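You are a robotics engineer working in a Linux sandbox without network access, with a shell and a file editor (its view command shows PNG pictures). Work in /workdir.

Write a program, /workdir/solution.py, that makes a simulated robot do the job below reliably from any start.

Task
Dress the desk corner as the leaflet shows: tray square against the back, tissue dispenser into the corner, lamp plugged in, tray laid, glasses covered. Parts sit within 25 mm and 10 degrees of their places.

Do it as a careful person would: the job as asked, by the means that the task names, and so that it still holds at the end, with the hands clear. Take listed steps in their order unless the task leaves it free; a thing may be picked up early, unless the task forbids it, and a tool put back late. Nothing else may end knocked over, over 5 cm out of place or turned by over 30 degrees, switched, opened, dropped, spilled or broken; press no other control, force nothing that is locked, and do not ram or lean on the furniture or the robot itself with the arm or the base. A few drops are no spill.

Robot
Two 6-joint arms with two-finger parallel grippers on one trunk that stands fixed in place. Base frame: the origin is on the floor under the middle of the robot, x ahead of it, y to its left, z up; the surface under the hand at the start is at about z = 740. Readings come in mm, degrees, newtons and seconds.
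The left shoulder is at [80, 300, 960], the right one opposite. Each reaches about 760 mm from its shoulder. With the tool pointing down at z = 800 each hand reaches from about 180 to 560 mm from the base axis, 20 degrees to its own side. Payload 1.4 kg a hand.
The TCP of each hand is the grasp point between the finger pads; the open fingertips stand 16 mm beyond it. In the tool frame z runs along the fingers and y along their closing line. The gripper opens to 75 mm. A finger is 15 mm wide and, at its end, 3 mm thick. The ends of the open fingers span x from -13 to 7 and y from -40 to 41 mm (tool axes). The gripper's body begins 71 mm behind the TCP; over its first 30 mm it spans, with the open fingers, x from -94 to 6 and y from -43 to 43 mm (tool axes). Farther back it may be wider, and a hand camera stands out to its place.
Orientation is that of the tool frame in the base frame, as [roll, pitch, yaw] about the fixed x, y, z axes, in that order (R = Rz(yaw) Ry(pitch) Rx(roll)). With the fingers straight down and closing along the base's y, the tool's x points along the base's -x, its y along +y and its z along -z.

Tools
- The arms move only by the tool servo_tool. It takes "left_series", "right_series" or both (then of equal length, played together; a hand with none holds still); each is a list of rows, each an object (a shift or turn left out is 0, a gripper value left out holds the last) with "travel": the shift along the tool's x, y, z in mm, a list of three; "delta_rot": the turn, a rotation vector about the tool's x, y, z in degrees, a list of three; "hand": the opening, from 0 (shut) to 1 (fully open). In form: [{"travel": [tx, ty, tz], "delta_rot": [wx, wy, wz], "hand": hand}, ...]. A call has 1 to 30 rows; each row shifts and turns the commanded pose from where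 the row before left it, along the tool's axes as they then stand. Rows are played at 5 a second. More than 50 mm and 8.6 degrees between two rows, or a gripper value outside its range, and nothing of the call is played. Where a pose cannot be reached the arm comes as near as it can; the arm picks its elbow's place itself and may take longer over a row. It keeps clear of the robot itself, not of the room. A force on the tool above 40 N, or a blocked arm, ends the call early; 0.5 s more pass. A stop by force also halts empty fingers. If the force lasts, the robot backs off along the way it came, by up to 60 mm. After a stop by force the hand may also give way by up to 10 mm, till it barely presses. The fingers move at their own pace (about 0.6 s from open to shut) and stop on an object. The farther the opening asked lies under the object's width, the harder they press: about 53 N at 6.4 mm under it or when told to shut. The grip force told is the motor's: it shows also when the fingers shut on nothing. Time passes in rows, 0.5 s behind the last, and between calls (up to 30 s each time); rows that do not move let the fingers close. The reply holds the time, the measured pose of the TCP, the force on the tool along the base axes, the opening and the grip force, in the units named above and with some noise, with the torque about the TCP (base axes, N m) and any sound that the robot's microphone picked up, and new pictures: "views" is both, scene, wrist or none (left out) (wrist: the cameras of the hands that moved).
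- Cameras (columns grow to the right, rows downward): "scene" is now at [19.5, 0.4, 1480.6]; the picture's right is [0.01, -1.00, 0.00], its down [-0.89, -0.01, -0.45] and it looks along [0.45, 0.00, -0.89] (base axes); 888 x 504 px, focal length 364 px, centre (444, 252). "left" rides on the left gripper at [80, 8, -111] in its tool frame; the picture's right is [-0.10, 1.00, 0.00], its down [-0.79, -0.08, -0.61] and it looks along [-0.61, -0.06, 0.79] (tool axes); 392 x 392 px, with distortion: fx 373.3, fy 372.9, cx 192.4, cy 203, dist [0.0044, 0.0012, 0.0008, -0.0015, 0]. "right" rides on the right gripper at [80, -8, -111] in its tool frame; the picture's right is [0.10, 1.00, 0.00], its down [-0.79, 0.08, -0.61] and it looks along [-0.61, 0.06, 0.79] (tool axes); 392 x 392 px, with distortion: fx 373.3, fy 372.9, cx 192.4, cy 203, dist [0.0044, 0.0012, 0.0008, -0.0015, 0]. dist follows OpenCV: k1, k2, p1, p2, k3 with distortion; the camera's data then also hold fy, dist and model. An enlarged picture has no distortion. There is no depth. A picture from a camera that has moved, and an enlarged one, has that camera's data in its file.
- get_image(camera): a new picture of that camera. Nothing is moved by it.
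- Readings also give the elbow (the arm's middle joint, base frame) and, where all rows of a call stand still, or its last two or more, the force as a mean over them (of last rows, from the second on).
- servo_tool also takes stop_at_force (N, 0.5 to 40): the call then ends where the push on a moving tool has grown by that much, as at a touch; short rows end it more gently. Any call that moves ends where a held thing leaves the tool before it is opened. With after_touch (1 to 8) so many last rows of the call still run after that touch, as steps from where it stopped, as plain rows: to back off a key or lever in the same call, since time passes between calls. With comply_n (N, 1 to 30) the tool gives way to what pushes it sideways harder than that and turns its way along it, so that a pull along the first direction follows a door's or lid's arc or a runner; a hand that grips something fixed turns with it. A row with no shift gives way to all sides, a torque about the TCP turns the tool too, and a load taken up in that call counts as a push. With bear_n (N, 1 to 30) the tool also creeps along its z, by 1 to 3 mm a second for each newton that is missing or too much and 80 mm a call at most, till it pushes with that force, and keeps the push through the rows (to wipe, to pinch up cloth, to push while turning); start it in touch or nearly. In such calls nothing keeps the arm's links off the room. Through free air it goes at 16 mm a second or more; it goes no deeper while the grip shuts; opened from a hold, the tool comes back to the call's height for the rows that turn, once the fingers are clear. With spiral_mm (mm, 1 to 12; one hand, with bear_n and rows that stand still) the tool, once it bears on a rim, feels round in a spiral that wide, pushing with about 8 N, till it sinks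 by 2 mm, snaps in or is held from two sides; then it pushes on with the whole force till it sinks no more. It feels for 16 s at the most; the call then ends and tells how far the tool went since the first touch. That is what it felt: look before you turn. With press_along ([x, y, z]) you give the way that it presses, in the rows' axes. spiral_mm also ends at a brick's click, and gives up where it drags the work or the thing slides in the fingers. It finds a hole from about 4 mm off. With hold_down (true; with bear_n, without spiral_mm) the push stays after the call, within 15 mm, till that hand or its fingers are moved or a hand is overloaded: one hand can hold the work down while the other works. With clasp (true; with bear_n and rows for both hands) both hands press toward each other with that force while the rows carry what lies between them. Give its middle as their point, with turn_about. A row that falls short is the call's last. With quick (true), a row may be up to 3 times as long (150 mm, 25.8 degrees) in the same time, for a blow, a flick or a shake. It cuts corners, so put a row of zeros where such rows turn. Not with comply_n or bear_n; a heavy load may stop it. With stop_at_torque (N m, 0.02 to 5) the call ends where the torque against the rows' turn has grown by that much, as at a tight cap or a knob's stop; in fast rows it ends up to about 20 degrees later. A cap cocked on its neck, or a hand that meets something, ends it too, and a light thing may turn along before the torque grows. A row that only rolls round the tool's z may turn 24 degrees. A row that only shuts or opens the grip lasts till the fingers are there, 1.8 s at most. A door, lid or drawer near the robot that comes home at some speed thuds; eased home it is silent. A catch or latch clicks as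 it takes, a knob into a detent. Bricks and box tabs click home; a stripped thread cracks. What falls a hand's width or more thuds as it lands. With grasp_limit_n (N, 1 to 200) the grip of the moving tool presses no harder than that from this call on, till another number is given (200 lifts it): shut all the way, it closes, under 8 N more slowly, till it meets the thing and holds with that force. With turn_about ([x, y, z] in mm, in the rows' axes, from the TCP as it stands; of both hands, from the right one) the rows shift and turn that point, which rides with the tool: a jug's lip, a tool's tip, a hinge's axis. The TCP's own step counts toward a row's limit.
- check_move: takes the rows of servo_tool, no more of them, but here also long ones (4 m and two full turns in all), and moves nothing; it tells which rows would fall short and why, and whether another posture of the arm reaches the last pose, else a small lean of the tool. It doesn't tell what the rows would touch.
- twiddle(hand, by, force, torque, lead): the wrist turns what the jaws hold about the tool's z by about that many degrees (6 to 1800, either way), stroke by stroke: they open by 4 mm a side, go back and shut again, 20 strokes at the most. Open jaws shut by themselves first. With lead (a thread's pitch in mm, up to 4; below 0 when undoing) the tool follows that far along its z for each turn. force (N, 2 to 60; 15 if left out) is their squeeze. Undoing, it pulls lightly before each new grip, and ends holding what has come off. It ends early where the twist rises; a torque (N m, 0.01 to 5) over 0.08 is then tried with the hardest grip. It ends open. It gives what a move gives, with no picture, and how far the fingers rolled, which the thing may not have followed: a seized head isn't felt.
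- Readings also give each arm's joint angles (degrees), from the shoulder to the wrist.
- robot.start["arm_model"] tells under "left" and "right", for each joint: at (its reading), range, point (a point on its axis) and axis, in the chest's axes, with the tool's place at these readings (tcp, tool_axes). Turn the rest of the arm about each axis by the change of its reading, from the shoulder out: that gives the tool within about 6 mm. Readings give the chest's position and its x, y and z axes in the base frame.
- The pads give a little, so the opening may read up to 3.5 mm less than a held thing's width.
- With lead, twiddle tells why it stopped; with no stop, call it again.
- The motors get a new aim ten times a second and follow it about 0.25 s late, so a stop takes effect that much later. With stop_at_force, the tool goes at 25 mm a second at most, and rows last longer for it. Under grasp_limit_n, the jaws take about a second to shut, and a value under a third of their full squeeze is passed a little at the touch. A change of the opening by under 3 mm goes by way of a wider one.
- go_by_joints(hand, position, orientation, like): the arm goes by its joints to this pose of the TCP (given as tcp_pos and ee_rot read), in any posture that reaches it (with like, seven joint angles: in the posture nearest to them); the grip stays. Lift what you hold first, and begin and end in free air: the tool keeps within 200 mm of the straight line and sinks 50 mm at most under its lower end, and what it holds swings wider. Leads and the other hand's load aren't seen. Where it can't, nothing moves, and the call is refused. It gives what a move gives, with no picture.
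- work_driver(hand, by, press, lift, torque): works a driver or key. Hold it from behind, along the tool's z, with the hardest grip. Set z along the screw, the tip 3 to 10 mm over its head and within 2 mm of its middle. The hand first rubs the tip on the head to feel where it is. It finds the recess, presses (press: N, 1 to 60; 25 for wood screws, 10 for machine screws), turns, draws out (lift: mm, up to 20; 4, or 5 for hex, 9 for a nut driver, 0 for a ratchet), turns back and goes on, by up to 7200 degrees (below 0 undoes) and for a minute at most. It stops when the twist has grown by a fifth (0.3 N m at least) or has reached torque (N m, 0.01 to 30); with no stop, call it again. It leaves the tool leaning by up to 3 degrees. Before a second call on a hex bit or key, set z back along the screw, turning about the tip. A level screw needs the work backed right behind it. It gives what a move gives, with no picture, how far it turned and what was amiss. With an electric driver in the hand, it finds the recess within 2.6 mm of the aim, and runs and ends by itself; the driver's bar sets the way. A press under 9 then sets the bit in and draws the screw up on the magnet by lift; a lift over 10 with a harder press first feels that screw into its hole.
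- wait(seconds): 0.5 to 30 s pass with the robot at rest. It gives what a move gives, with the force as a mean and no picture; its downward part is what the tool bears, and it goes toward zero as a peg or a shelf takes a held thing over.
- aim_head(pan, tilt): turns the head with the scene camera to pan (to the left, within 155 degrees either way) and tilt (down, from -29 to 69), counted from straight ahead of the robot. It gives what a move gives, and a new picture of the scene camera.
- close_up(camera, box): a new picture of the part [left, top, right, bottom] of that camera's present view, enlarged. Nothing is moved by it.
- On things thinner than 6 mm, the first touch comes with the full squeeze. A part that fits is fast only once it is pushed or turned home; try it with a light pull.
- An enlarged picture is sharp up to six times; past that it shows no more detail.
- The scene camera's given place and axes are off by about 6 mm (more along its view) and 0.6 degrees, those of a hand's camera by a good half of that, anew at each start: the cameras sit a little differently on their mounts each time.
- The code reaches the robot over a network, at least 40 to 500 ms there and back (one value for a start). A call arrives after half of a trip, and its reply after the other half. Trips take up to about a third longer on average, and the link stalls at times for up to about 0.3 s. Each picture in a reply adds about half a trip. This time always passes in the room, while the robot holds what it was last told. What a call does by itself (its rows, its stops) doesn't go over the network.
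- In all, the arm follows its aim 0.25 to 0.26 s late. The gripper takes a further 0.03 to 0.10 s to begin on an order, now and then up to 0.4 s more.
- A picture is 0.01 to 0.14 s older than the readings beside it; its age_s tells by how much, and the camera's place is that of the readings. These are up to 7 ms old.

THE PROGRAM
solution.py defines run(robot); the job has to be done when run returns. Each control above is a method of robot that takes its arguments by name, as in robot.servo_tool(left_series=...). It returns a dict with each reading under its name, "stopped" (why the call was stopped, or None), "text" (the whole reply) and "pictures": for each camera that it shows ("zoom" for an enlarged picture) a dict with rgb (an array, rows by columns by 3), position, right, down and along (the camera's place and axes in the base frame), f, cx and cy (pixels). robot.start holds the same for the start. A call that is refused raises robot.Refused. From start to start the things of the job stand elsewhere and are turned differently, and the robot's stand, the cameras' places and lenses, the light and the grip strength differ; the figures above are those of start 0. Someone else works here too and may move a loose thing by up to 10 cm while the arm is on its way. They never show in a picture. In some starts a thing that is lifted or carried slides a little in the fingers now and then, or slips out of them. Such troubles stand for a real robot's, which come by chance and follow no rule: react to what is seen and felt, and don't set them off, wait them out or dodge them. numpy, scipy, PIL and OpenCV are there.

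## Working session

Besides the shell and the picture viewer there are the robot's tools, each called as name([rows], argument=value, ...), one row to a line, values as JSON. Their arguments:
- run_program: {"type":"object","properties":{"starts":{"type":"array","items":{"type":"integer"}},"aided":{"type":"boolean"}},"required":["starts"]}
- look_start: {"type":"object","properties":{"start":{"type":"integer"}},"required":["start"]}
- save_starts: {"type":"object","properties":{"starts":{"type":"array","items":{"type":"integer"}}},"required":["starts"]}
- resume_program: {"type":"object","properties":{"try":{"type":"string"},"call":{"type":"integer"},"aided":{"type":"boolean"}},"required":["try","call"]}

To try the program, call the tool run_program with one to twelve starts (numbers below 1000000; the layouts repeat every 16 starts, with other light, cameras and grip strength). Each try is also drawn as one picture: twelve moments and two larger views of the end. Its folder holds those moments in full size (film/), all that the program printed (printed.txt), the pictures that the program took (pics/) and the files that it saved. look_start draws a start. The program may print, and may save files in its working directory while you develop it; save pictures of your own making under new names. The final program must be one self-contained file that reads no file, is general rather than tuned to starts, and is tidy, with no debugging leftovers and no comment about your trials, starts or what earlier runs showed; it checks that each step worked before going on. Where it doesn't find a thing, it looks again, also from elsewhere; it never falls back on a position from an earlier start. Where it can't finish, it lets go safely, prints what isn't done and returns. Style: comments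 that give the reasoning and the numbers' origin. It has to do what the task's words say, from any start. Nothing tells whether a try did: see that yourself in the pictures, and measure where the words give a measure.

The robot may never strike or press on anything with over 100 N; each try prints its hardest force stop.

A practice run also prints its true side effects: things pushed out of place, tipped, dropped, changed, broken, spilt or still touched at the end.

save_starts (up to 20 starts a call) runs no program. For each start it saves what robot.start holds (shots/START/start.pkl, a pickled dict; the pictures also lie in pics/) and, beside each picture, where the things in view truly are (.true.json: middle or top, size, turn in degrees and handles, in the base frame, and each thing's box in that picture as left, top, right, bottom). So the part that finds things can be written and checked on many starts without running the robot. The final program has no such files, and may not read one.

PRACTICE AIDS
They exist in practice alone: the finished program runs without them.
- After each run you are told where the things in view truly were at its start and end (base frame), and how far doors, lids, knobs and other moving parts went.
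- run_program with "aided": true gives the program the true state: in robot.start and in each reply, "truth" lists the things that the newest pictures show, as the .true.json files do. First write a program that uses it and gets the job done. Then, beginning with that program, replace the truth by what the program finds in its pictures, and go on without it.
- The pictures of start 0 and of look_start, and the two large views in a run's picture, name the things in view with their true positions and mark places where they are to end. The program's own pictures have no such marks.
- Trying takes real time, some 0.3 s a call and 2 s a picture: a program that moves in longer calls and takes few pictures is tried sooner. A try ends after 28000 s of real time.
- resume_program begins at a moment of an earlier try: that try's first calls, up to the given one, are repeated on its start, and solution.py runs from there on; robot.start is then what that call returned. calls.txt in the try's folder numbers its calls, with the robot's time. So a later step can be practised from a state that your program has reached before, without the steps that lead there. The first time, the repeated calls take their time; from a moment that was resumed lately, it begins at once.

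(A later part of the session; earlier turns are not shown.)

View /workdir/runs/061_start700004/film.png

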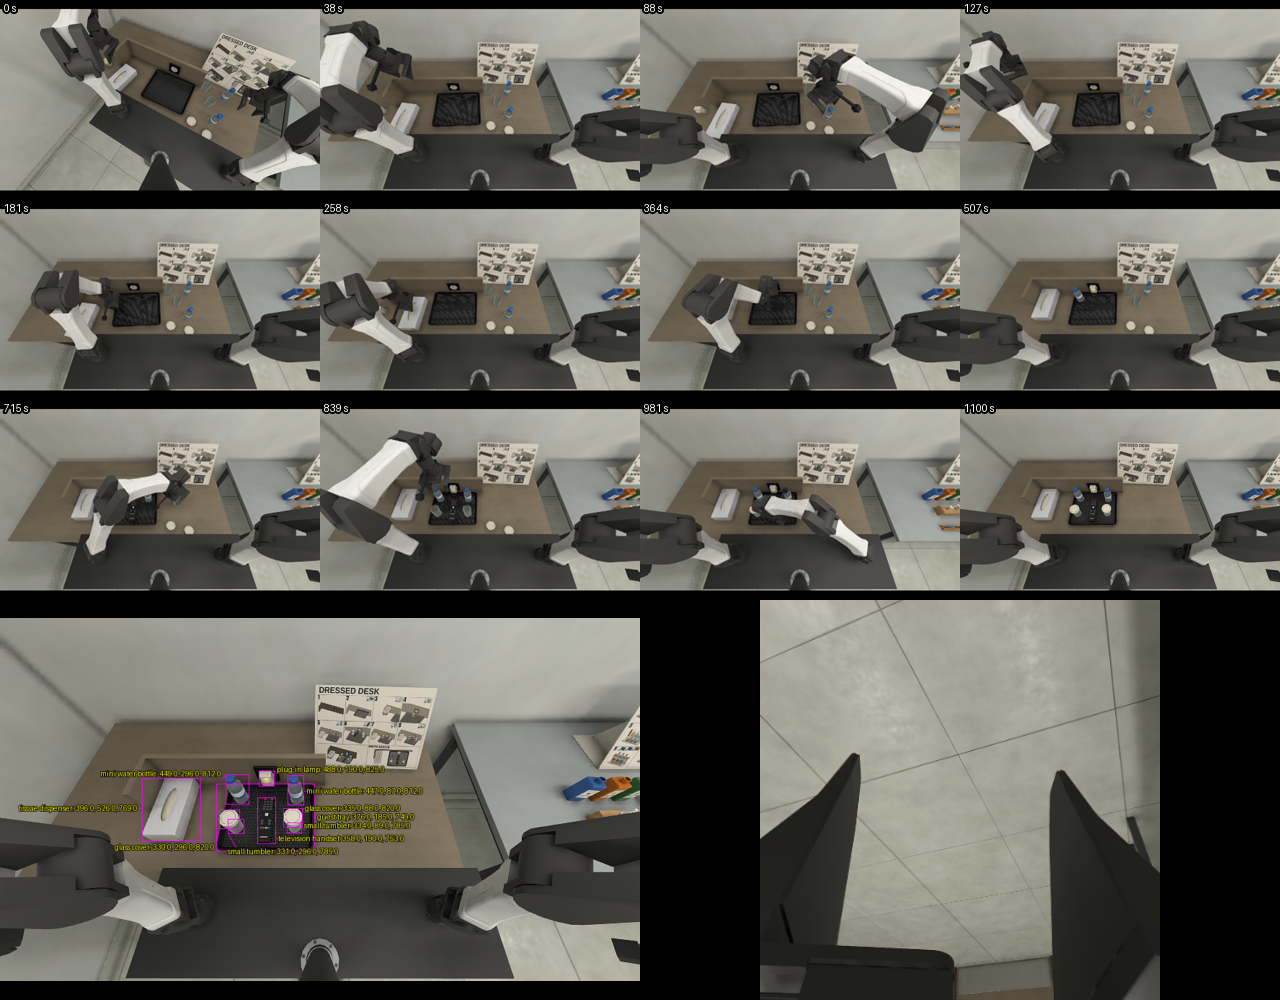

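run_program(starts=[810000,810001,810002,810003,810004,810009,810012,810013,810016,810017,810018,810019])

```text
start 810000: the program ran to its end; ended at 946 s after 415 calls; force stops 0; side effects: none; picture: runs/062_start810000/film.png
truly, at the start (base frame, mm): guest tray middle [341.0, -30.0, 749.0], turned -98.0 degrees; tissue dispenser middle [357.0, 266.0, 769.0], turned -20.0 degrees; mini water bottle middle [403.0, -491.0, 808.0], turned 53.0 degrees; small tumbler middle [394.0, -308.0, 781.0], turned 101.0 degrees; glass cover middle [225.0, -278.0, 748.0], turned 73.0 degrees; mini water bottle middle [516.0, -370.0, 808.0], turned 84.0 degrees; small tumbler middle [257.0, -481.0, 781.0], turned -46.0 degrees; glass cover middle [234.0, -375.0, 748.0], turned 99.0 degrees; television handset middle [337.0, 576.0, 749.0], turned 86.0 degrees; plug-in lamp middle [289.0, 449.0, 771.0], turned -121.0 degrees; leaflet middle [683.0, -339.0, 873.0], turned -82.0 degrees
truly, at the end (base frame, mm): guest tray middle [376.0, -6.0, 749.0], turned -90.0 degrees; tissue dispenser middle [396.0, 325.0, 769.0], turned 0.0 degrees; mini water bottle middle [448.0, 97.0, 812.0], turned 113.0 degrees; small tumbler middle [331.0, 96.0, 785.0], turned 176.0 degrees; glass cover middle [329.0, -113.0, 820.0], turned 148.0 degrees; mini water bottle middle [447.0, -113.0, 812.0], turned 83.0 degrees; small tumbler middle [329.0, -113.0, 785.0], turned 74.0 degrees; glass cover middle [331.0, 96.0, 820.0], turned -65.0 degrees; television handset middle [361.0, -9.0, 753.0], turned -90.0 degrees; plug-in lamp middle [487.0, -10.0, 825.0], turned -90.0 degrees
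The desk corner is dressed.

start 810001: the program ran to its end; ended at 884 s after 427 calls; force stops 0; side effects: none; picture: runs/062_start810001/film.png
truly, at the start (base frame, mm): guest tray middle [329.0, 82.0, 749.0], turned 77.0 degrees; tissue dispenser middle [328.0, 354.0, 769.0], turned 174.0 degrees; mini water bottle middle [547.0, -167.0, 808.0], turned -162.0 degrees; small tumbler middle [484.0, -360.0, 781.0], turned -23.0 degrees; glass cover middle [264.0, -205.0, 748.0], turned 120.0 degrees; mini water bottle middle [456.0, -213.0, 808.0], turned 37.0 degrees; small tumbler middle [358.0, -207.0, 781.0], turned -69.0 degrees; glass cover middle [347.0, -339.0, 748.0], turned 10.0 degrees; plug-in lamp middle [321.0, 588.0, 771.0], turned -122.0 degrees; leaflet middle [730.0, -298.0, 873.0], turned -91.0 degrees
truly, at the end (base frame, mm): guest tray middle [376.0, 92.0, 749.0], turned 90.0 degrees; tissue dispenser middle [396.0, 425.0, 769.0], turned 180.0 degrees; mini water bottle middle [447.0, -15.0, 812.0], turned 138.0 degrees; small tumbler middle [331.0, -14.0, 785.0], turned 67.0 degrees; glass cover middle [334.0, 203.0, 820.0], turned 16.0 degrees; mini water bottle middle [446.0, 195.0, 812.0], turned 83.0 degrees; small tumbler middle [333.0, 203.0, 785.0], turned -23.0 degrees; glass cover middle [330.0, -14.0, 820.0], turned 85.0 degrees; television handset middle [360.0, 91.0, 753.0], turned -90.0 degrees; plug-in lamp middle [488.0, 90.0, 825.0], turned -89.0 degrees
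The desk corner is dressed.

start 810002: the program ran to its end; ended at 941 s after 424 calls; force stops 0; side effects: none; picture: runs/062_start810002/film.png
truly, at the start (base frame, mm): guest tray middle [475.0, -84.0, 749.0], turned -90.0 degrees; tissue dispenser middle [414.0, 235.0, 769.0], turned -4.0 degrees; mini water bottle middle [505.0, -332.0, 808.0], turned -167.0 degrees; small tumbler middle [605.0, -335.0, 781.0], turned 15.0 degrees; glass cover middle [341.0, -356.0, 748.0], turned -116.0 degrees; mini water bottle middle [527.0, -410.0, 808.0], turned 176.0 degrees; small tumbler middle [416.0, -456.0, 781.0], turned 76.0 degrees; glass cover middle [321.0, -480.0, 748.0], turned -172.0 degrees; television handset middle [421.0, 514.0, 749.0], turned -59.0 degrees; plug-in lamp middle [421.0, 354.0, 771.0], turned -92.0 degrees
truly, at the end (base frame, mm): guest tray middle [476.0, -58.0, 749.0], turned -90.0 degrees; tissue dispenser middle [496.0, 276.0, 769.0], turned 0.0 degrees; mini water bottle middle [548.0, 47.0, 812.0], turned -106.0 degrees; small tumbler middle [432.0, -165.0, 785.0], turned -30.0 degrees; glass cover middle [431.0, 47.0, 820.0], turned -56.0 degrees; mini water bottle middle [548.0, -164.0, 812.0], turned -170.0 degrees; small tumbler middle [430.0, 46.0, 785.0], turned 166.0 degrees; glass cover middle [431.0, -165.0, 820.0], turned -127.0 degrees; television handset middle [458.0, -57.0, 753.0], turned -90.0 degrees; plug-in lamp middle [588.0, -60.0, 825.0], turned -91.0 degrees
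The desk corner is dressed.

start 810003: the program ran to its end; ended at 895 s after 400 calls; force stops 0; side effects: none; picture: runs/062_start810003/film.png
truly, at the start (base frame, mm): guest tray middle [391.0, -9.0, 749.0], turned -95.0 degrees; tissue dispenser middle [359.0, 296.0, 769.0], turned -31.0 degrees; mini water bottle middle [421.0, -245.0, 808.0], turned -174.0 degrees; small tumbler middle [377.0, -492.0, 781.0], turned 132.0 degrees; glass cover middle [281.0, -263.0, 748.0], turned 105.0 degrees; mini water bottle middle [504.0, -350.0, 808.0], turned -107.0 degrees; small tumbler middle [384.0, -408.0, 781.0], turned -176.0 degrees; glass cover middle [291.0, -394.0, 748.0], turned -94.0 degrees; television handset middle [419.0, 492.0, 749.0], turned -49.0 degrees; plug-in lamp middle [279.0, 452.0, 771.0], turned -105.0 degrees
truly, at the end (base frame, mm): guest tray middle [426.0, -6.0, 749.0], turned -90.0 degrees; tissue dispenser middle [446.0, 325.0, 769.0], turned 0.0 degrees; mini water bottle middle [498.0, -115.0, 812.0], turned -174.0 degrees; small tumbler middle [380.0, 94.0, 785.0], turned -93.0 degrees; glass cover middle [379.0, -115.0, 820.0], turned 105.0 degrees; mini water bottle middle [497.0, 97.0, 812.0], turned -62.0 degrees; small tumbler middle [379.0, -115.0, 785.0], turned -145.0 degrees; glass cover middle [379.0, 94.0, 820.0], turned -124.0 degrees; television handset middle [410.0, -10.0, 753.0], turned -90.0 degrees; plug-in lamp middle [538.0, -10.0, 825.0], turned -89.0 degrees
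The desk corner is dressed.

start 810004: the program ran to its end; ended at 1046 s after 416 calls; force stops 0; side effects: none; picture: runs/062_start810004/film.png
truly, at the start (base frame, mm): guest tray middle [369.0, 161.0, 749.0], turned -88.0 degrees; tissue dispenser middle [274.0, 507.0, 769.0], turned 172.0 degrees; mini water bottle middle [308.0, -186.0, 808.0], turned 62.0 degrees; small tumbler middle [509.0, -61.0, 781.0], turned -14.0 degrees; glass cover middle [241.0, -72.0, 748.0], turned -87.0 degrees; mini water bottle middle [503.0, -201.0, 808.0], turned -132.0 degrees; small tumbler middle [409.0, -125.0, 781.0], turned -47.0 degrees; glass cover middle [209.0, -188.0, 748.0], turned -4.0 degrees; leaflet middle [691.0, -192.0, 873.0], turned -93.0 degrees
truly, at the end (base frame, mm): guest tray middle [374.0, 185.0, 749.0], turned -91.0 degrees; tissue dispenser middle [396.0, 526.0, 769.0], turned 180.0 degrees; mini water bottle middle [450.0, 295.0, 812.0], turned 122.0 degrees; small tumbler middle [330.0, 85.0, 785.0], turned -29.0 degrees; glass cover middle [329.0, 295.0, 820.0], turned 17.0 degrees; mini water bottle middle [447.0, 87.0, 812.0], turned -117.0 degrees; small tumbler middle [330.0, 295.0, 785.0], turned 0.0 degrees; glass cover middle [329.0, 86.0, 820.0], turned 130.0 degrees; television handset middle [357.0, 192.0, 753.0], turned -90.0 degrees; plug-in lamp middle [488.0, 190.0, 825.0], turned -90.0 degrees
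The desk corner is dressed.

start 810009: the program ran to its end; ended at 1116 s after 487 calls; force stops 0; side effects: none; picture: runs/062_start810009/film.png
truly, at the start (base frame, mm): guest tray middle [328.0, 58.0, 749.0], turned 8.0 degrees; tissue dispenser middle [312.0, 349.0, 769.0], turned 38.0 degrees; mini water bottle middle [283.0, -262.0, 808.0], turned -1.0 degrees; small tumbler middle [365.0, -261.0, 781.0], turned 97.0 degrees; glass cover middle [300.0, -172.0, 748.0], turned -126.0 degrees; mini water bottle middle [408.0, -149.0, 808.0], turned 120.0 degrees; small tumbler middle [256.0, -397.0, 781.0], turned -66.0 degrees; glass cover middle [210.0, -306.0, 748.0], turned -177.0 degrees; television handset middle [431.0, 547.0, 749.0], turned 102.0 degrees; plug-in lamp middle [242.0, 578.0, 771.0], turned -108.0 degrees
truly, at the end (base frame, mm): guest tray middle [377.0, 86.0, 749.0], turned 90.0 degrees; tissue dispenser middle [396.0, 425.0, 769.0], turned 0.0 degrees; mini water bottle middle [443.0, -17.0, 812.0], turned -31.0 degrees; small tumbler middle [333.0, 201.0, 785.0], turned 142.0 degrees; glass cover middle [334.0, 201.0, 820.0], turned -21.0 degrees; mini water bottle middle [448.0, 194.0, 812.0], turned 151.0 degrees; small tumbler middle [330.0, -13.0, 785.0], turned 39.0 degrees; glass cover middle [331.0, -12.0, 820.0], turned -57.0 degrees; television handset middle [361.0, 91.0, 753.0], turned -90.0 degrees; plug-in lamp middle [487.0, 90.0, 825.0], turned -90.0 degrees
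The desk corner is dressed.

start 810012: the program ran to its end; ended at 873 s after 418 calls; force stops 0; side effects: none; picture: runs/062_start810012/film.png
truly, at the start (base frame, mm): guest tray middle [413.0, -7.0, 749.0], turned -96.0 degrees; tissue dispenser middle [394.0, 272.0, 769.0], turned -10.0 degrees; mini water bottle middle [489.0, -287.0, 808.0], turned 166.0 degrees; small tumbler middle [474.0, -362.0, 781.0], turned 5.0 degrees; glass cover middle [367.0, -246.0, 748.0], turned 9.0 degrees; mini water bottle middle [442.0, -434.0, 808.0], turned -83.0 degrees; small tumbler middle [280.0, -456.0, 781.0], turned 41.0 degrees; glass cover middle [369.0, -339.0, 748.0], turned -75.0 degrees; television handset middle [509.0, 489.0, 749.0], turned -46.0 degrees; plug-in lamp middle [270.0, 421.0, 771.0], turned -58.0 degrees
truly, at the end (base frame, mm): guest tray middle [426.0, -10.0, 749.0], turned -90.0 degrees; tissue dispenser middle [446.0, 326.0, 769.0], turned 0.0 degrees; mini water bottle middle [497.0, 95.0, 812.0], turned 151.0 degrees; small tumbler middle [379.0, 94.0, 785.0], turned 80.0 degrees; glass cover middle [377.0, -115.0, 820.0], turned 9.0 degrees; mini water bottle middle [498.0, -114.0, 812.0], turned -114.0 degrees; small tumbler middle [378.0, -114.0, 785.0], turned 102.0 degrees; glass cover middle [378.0, 94.0, 820.0], turned 0.0 degrees; television handset middle [410.0, -11.0, 753.0], turned -90.0 degrees; plug-in lamp middle [537.0, -10.0, 825.0], turned -89.0 degrees
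The desk corner is dressed.

start 810013: the program ran to its end; ended at 804 s after 412 calls; force stops 0; side effects: none; picture: runs/062_start810013/film.png
truly, at the start (base frame, mm): guest tray middle [327.0, 69.0, 749.0], turned -95.0 degrees; tissue dispenser middle [368.0, 365.0, 769.0], turned -12.0 degrees; mini water bottle middle [426.0, -165.0, 808.0], turned -67.0 degrees; small tumbler middle [291.0, -353.0, 781.0], turned 57.0 degrees; glass cover middle [253.0, -173.0, 748.0], turned 26.0 degrees; mini water bottle middle [393.0, -256.0, 808.0], turned 119.0 degrees; small tumbler middle [486.0, -249.0, 781.0], turned -92.0 degrees; glass cover middle [225.0, -264.0, 748.0], turned -90.0 degrees; television handset middle [577.0, 601.0, 749.0], turned -169.0 degrees; plug-in lamp middle [355.0, 612.0, 771.0], turned -89.0 degrees; leaflet middle [692.0, -260.0, 873.0], turned -82.0 degrees
truly, at the end (base frame, mm): guest tray middle [376.0, 88.0, 749.0], turned -90.0 degrees; tissue dispenser middle [396.0, 426.0, 769.0], turned 0.0 degrees; mini water bottle middle [449.0, 195.0, 812.0], turned -37.0 degrees; small tumbler middle [329.0, -14.0, 785.0], turned 147.0 degrees; glass cover middle [329.0, 197.0, 820.0], turned 71.0 degrees; mini water bottle middle [448.0, -14.0, 812.0], turned 104.0 degrees; small tumbler middle [330.0, 197.0, 785.0], turned -47.0 degrees; glass cover middle [329.0, -15.0, 820.0], turned -30.0 degrees; television handset middle [359.0, 91.0, 753.0], turned -90.0 degrees; plug-in lamp middle [488.0, 90.0, 825.0], turned -90.0 degrees
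The desk corner is dressed.

start 810016: the program ran to its end; ended at 870 s after 395 calls; force stops 0; side effects: none; picture: runs/062_start810016/film.png
truly, at the start (base frame, mm): guest tray middle [341.0, -30.0, 749.0], turned -98.0 degrees; tissue dispenser middle [357.0, 266.0, 769.0], turned -20.0 degrees; mini water bottle middle [403.0, -491.0, 808.0], turned 53.0 degrees; small tumbler middle [394.0, -308.0, 781.0], turned 101.0 degrees; glass cover middle [225.0, -278.0, 748.0], turned 73.0 degrees; mini water bottle middle [516.0, -370.0, 808.0], turned 84.0 degrees; small tumbler middle [257.0, -481.0, 781.0], turned -46.0 degrees; glass cover middle [234.0, -375.0, 748.0], turned 99.0 degrees; television handset middle [337.0, 576.0, 749.0], turned 86.0 degrees; plug-in lamp middle [289.0, 449.0, 771.0], turned -121.0 degrees; leaflet middle [683.0, -339.0, 873.0], turned -82.0 degrees
truly, at the end (base frame, mm): guest tray middle [376.0, -6.0, 749.0], turned -90.0 degrees; tissue dispenser middle [396.0, 326.0, 769.0], turned 0.0 degrees; mini water bottle middle [448.0, -112.0, 812.0], turned 82.0 degrees; small tumbler middle [328.0, 95.0, 785.0], turned 176.0 degrees; glass cover middle [330.0, -115.0, 820.0], turned 150.0 degrees; mini water bottle middle [447.0, 96.0, 812.0], turned 114.0 degrees; small tumbler middle [329.0, -115.0, 785.0], turned 73.0 degrees; glass cover middle [328.0, 95.0, 820.0], turned -66.0 degrees; television handset middle [364.0, -10.0, 753.0], turned -90.0 degrees; plug-in lamp middle [487.0, -10.0, 825.0], turned -91.0 degrees
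The desk corner is dressed.

start 810017: the program ran to its end; ended at 891 s after 445 calls; force stops 0; side effects: none; picture: runs/062_start810017/film.png
truly, at the start (base frame, mm): guest tray middle [329.0, 82.0, 749.0], turned 77.0 degrees; tissue dispenser middle [328.0, 354.0, 769.0], turned 174.0 degrees; mini water bottle middle [547.0, -167.0, 808.0], turned -162.0 degrees; small tumbler middle [484.0, -360.0, 781.0], turned -23.0 degrees; glass cover middle [264.0, -205.0, 748.0], turned 120.0 degrees; mini water bottle middle [456.0, -213.0, 808.0], turned 37.0 degrees; small tumbler middle [358.0, -207.0, 781.0], turned -69.0 degrees; glass cover middle [347.0, -339.0, 748.0], turned 10.0 degrees; plug-in lamp middle [321.0, 588.0, 771.0], turned -122.0 degrees; leaflet middle [730.0, -298.0, 873.0], turned -91.0 degrees
truly, at the end (base frame, mm): guest tray middle [376.0, 93.0, 749.0], turned 90.0 degrees; tissue dispenser middle [396.0, 426.0, 769.0], turned 180.0 degrees; mini water bottle middle [447.0, -13.0, 812.0], turned 138.0 degrees; small tumbler middle [329.0, -15.0, 785.0], turned 67.0 degrees; glass cover middle [329.0, 195.0, 820.0], turned 15.0 degrees; mini water bottle middle [446.0, 195.0, 812.0], turned 68.0 degrees; small tumbler middle [330.0, 195.0, 785.0], turned -23.0 degrees; glass cover middle [327.0, -16.0, 820.0], turned 85.0 degrees; television handset middle [358.0, 91.0, 753.0], turned -90.0 degrees; plug-in lamp middle [488.0, 90.0, 825.0], turned -90.0 degrees
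the fingers met something on the way to the bottle
The desk corner is dressed.

start 810018: the program ran to its end; ended at 818 s after 418 calls; force stops 0; side effects: none; picture: runs/062_start810018/film.png
truly, at the start (base frame, mm): guest tray middle [475.0, -84.0, 749.0], turned -90.0 degrees; tissue dispenser middle [414.0, 235.0, 769.0], turned -4.0 degrees; mini water bottle middle [505.0, -332.0, 808.0], turned -167.0 degrees; small tumbler middle [605.0, -335.0, 781.0], turned 15.0 degrees; glass cover middle [341.0, -356.0, 748.0], turned -116.0 degrees; mini water bottle middle [527.0, -410.0, 808.0], turned 176.0 degrees; small tumbler middle [416.0, -456.0, 781.0], turned 76.0 degrees; glass cover middle [321.0, -480.0, 748.0], turned -172.0 degrees; television handset middle [421.0, 514.0, 749.0], turned -59.0 degrees; plug-in lamp middle [421.0, 354.0, 771.0], turned -92.0 degrees
truly, at the end (base frame, mm): guest tray middle [476.0, -61.0, 749.0], turned -90.0 degrees; tissue dispenser middle [496.0, 276.0, 769.0], turned 0.0 degrees; mini water bottle middle [548.0, 46.0, 812.0], turned -107.0 degrees; small tumbler middle [430.0, -164.0, 785.0], turned -30.0 degrees; glass cover middle [429.0, 44.0, 820.0], turned -56.0 degrees; mini water bottle middle [548.0, -164.0, 812.0], turned -170.0 degrees; small tumbler middle [429.0, 45.0, 785.0], turned 166.0 degrees; glass cover middle [431.0, -163.0, 820.0], turned -126.0 degrees; television handset middle [454.0, -59.0, 753.0], turned -90.0 degrees; plug-in lamp middle [588.0, -60.0, 825.0], turned -90.0 degrees
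the remote is not where it was
The desk corner is dressed.

start 810019: the program ran to its end; ended at 832 s after 454 calls; force stops 0; side effects: none; picture: runs/062_start810019/film.png
truly, at the start (base frame, mm): guest tray middle [391.0, -9.0, 749.0], turned -95.0 degrees; tissue dispenser middle [359.0, 296.0, 769.0], turned -31.0 degrees; mini water bottle middle [421.0, -245.0, 808.0], turned -174.0 degrees; small tumbler middle [377.0, -492.0, 781.0], turned 132.0 degrees; glass cover middle [281.0, -263.0, 748.0], turned 105.0 degrees; mini water bottle middle [504.0, -350.0, 808.0], turned -107.0 degrees; small tumbler middle [384.0, -408.0, 781.0], turned -176.0 degrees; glass cover middle [291.0, -394.0, 748.0], turned -94.0 degrees; television handset middle [419.0, 492.0, 749.0], turned -49.0 degrees; plug-in lamp middle [279.0, 452.0, 771.0], turned -105.0 degrees
truly, at the end (base frame, mm): guest tray middle [426.0, -8.0, 749.0], turned -90.0 degrees; tissue dispenser middle [446.0, 325.0, 769.0], turned 0.0 degrees; mini water bottle middle [498.0, -116.0, 812.0], turned -174.0 degrees; small tumbler middle [380.0, -114.0, 785.0], turned -137.0 degrees; glass cover middle [381.0, -114.0, 820.0], turned 104.0 degrees; mini water bottle middle [497.0, 98.0, 812.0], turned -62.0 degrees; small tumbler middle [380.0, 97.0, 785.0], turned -161.0 degrees; glass cover middle [381.0, 96.0, 820.0], turned -124.0 degrees; television handset middle [411.0, -9.0, 753.0], turned -90.0 degrees; plug-in lamp middle [537.0, -10.0, 825.0], turned -90.0 degrees
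the right arm stopped: stopped in row 11 (right hand): the held thing left the tool; the commanded pose is now the measured one
the tumbler is not where it was
The desk corner is dressed.
```

View /workdir/runs/062_start810019/film.png

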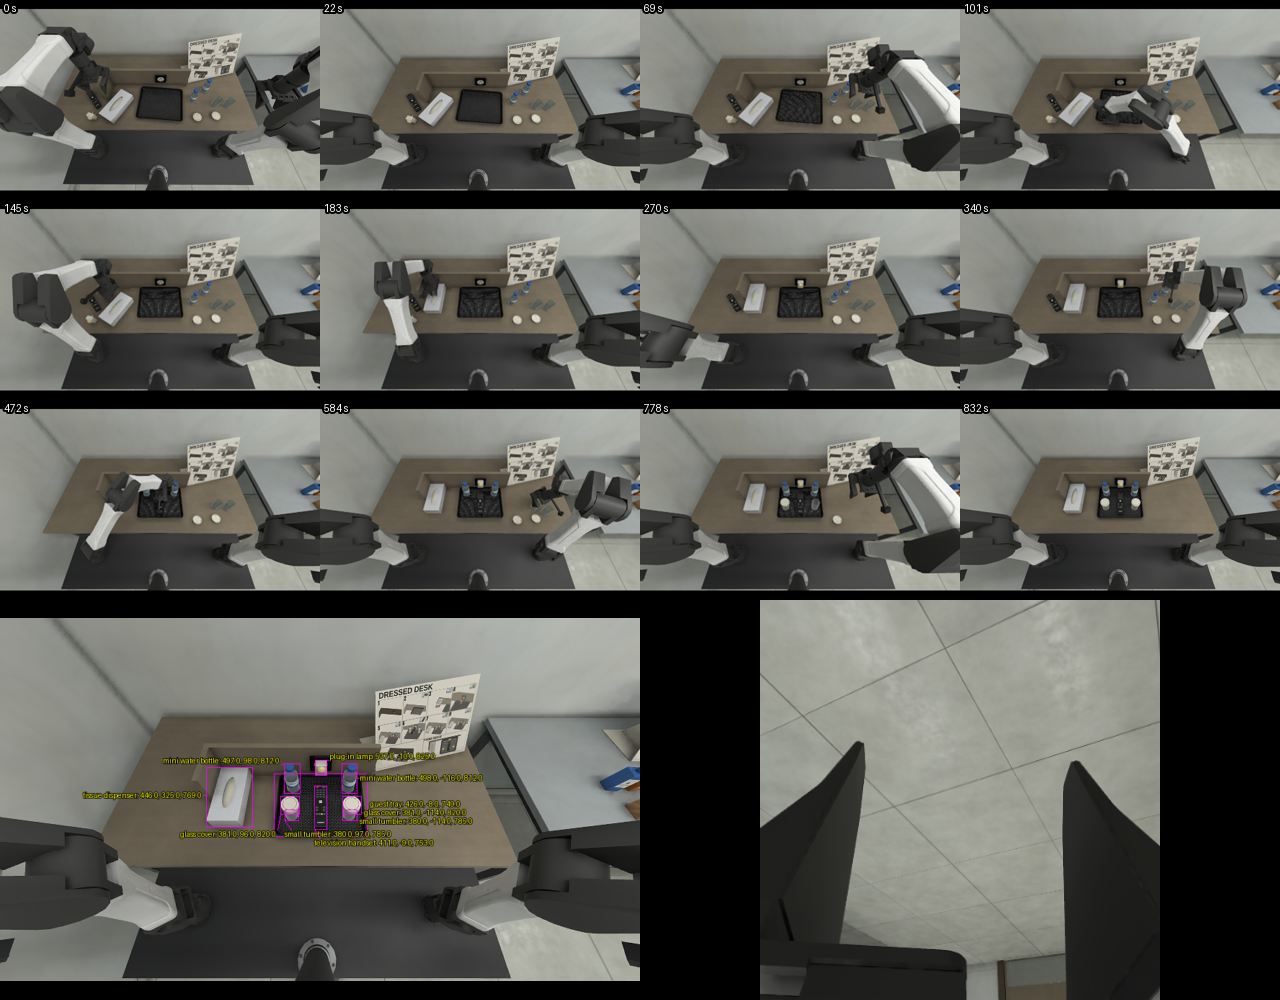

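```bash
cd /workdir; cmp solution.py runs/062_start810019/solution.py && cmp solution.py runs/061_start700004/solution.py && echo "same as tested"; grep -n "open(\|DEV\|truth\|pickle\|imwrite" solution.py; grep -n "^import\|^from" solution.py; sed -n 1,22p solution.py; cat runs/06[12]_*/printed.txt | sort | uniq -c
```

```text
same as tested
10:import math
11:from collections import Counter
12:from functools import cached_property
14:import cv2
15:import numpy as np
16:from scipy.linalg import block_diag
17:from scipy.spatial import ConvexHull
18:from scipy.spatial.transform import Rotation
"""Dress the desk corner: tray, tissue dispenser, lamp, bottles, remote, tumblers, covers.

The head camera finds every thing by its colours and fits its outline; what it can't see, or all
of it on a robot without one, is sought with the hand cameras.  These also measure how far each
hand truly is from where it is read, and how a thing lies in the fingers.  Grasps and paths are
planned against a model of the desk, and each step is checked by a new look before the next begins.

Lengths are mm, angles radians, poses 4x4 matrices in the base frame.
"""
import math
from collections import Counter
from functools import cached_property

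import cv2
import numpy as np
from scipy.linalg import block_diag
from scipy.spatial import ConvexHull
from scipy.spatial.transform import Rotation

# ---------------------------------------------------------------------------
# Geometry
# ---------------------------------------------------------------------------
     24 The desk corner is dressed.
      1 the cover does not go over the glass
      1 the cover is not where it was
      1 the fingers met something on the way to the bottle
      3 the remote is not where it was
      1 the right arm stopped: stopped in row 11 (right hand): the held thing left the tool; the commanded pose is now the measured one
      1 the tissue dispenser is not where it was
      1 the tray was not caught
      1 the tumbler is not where it was
```

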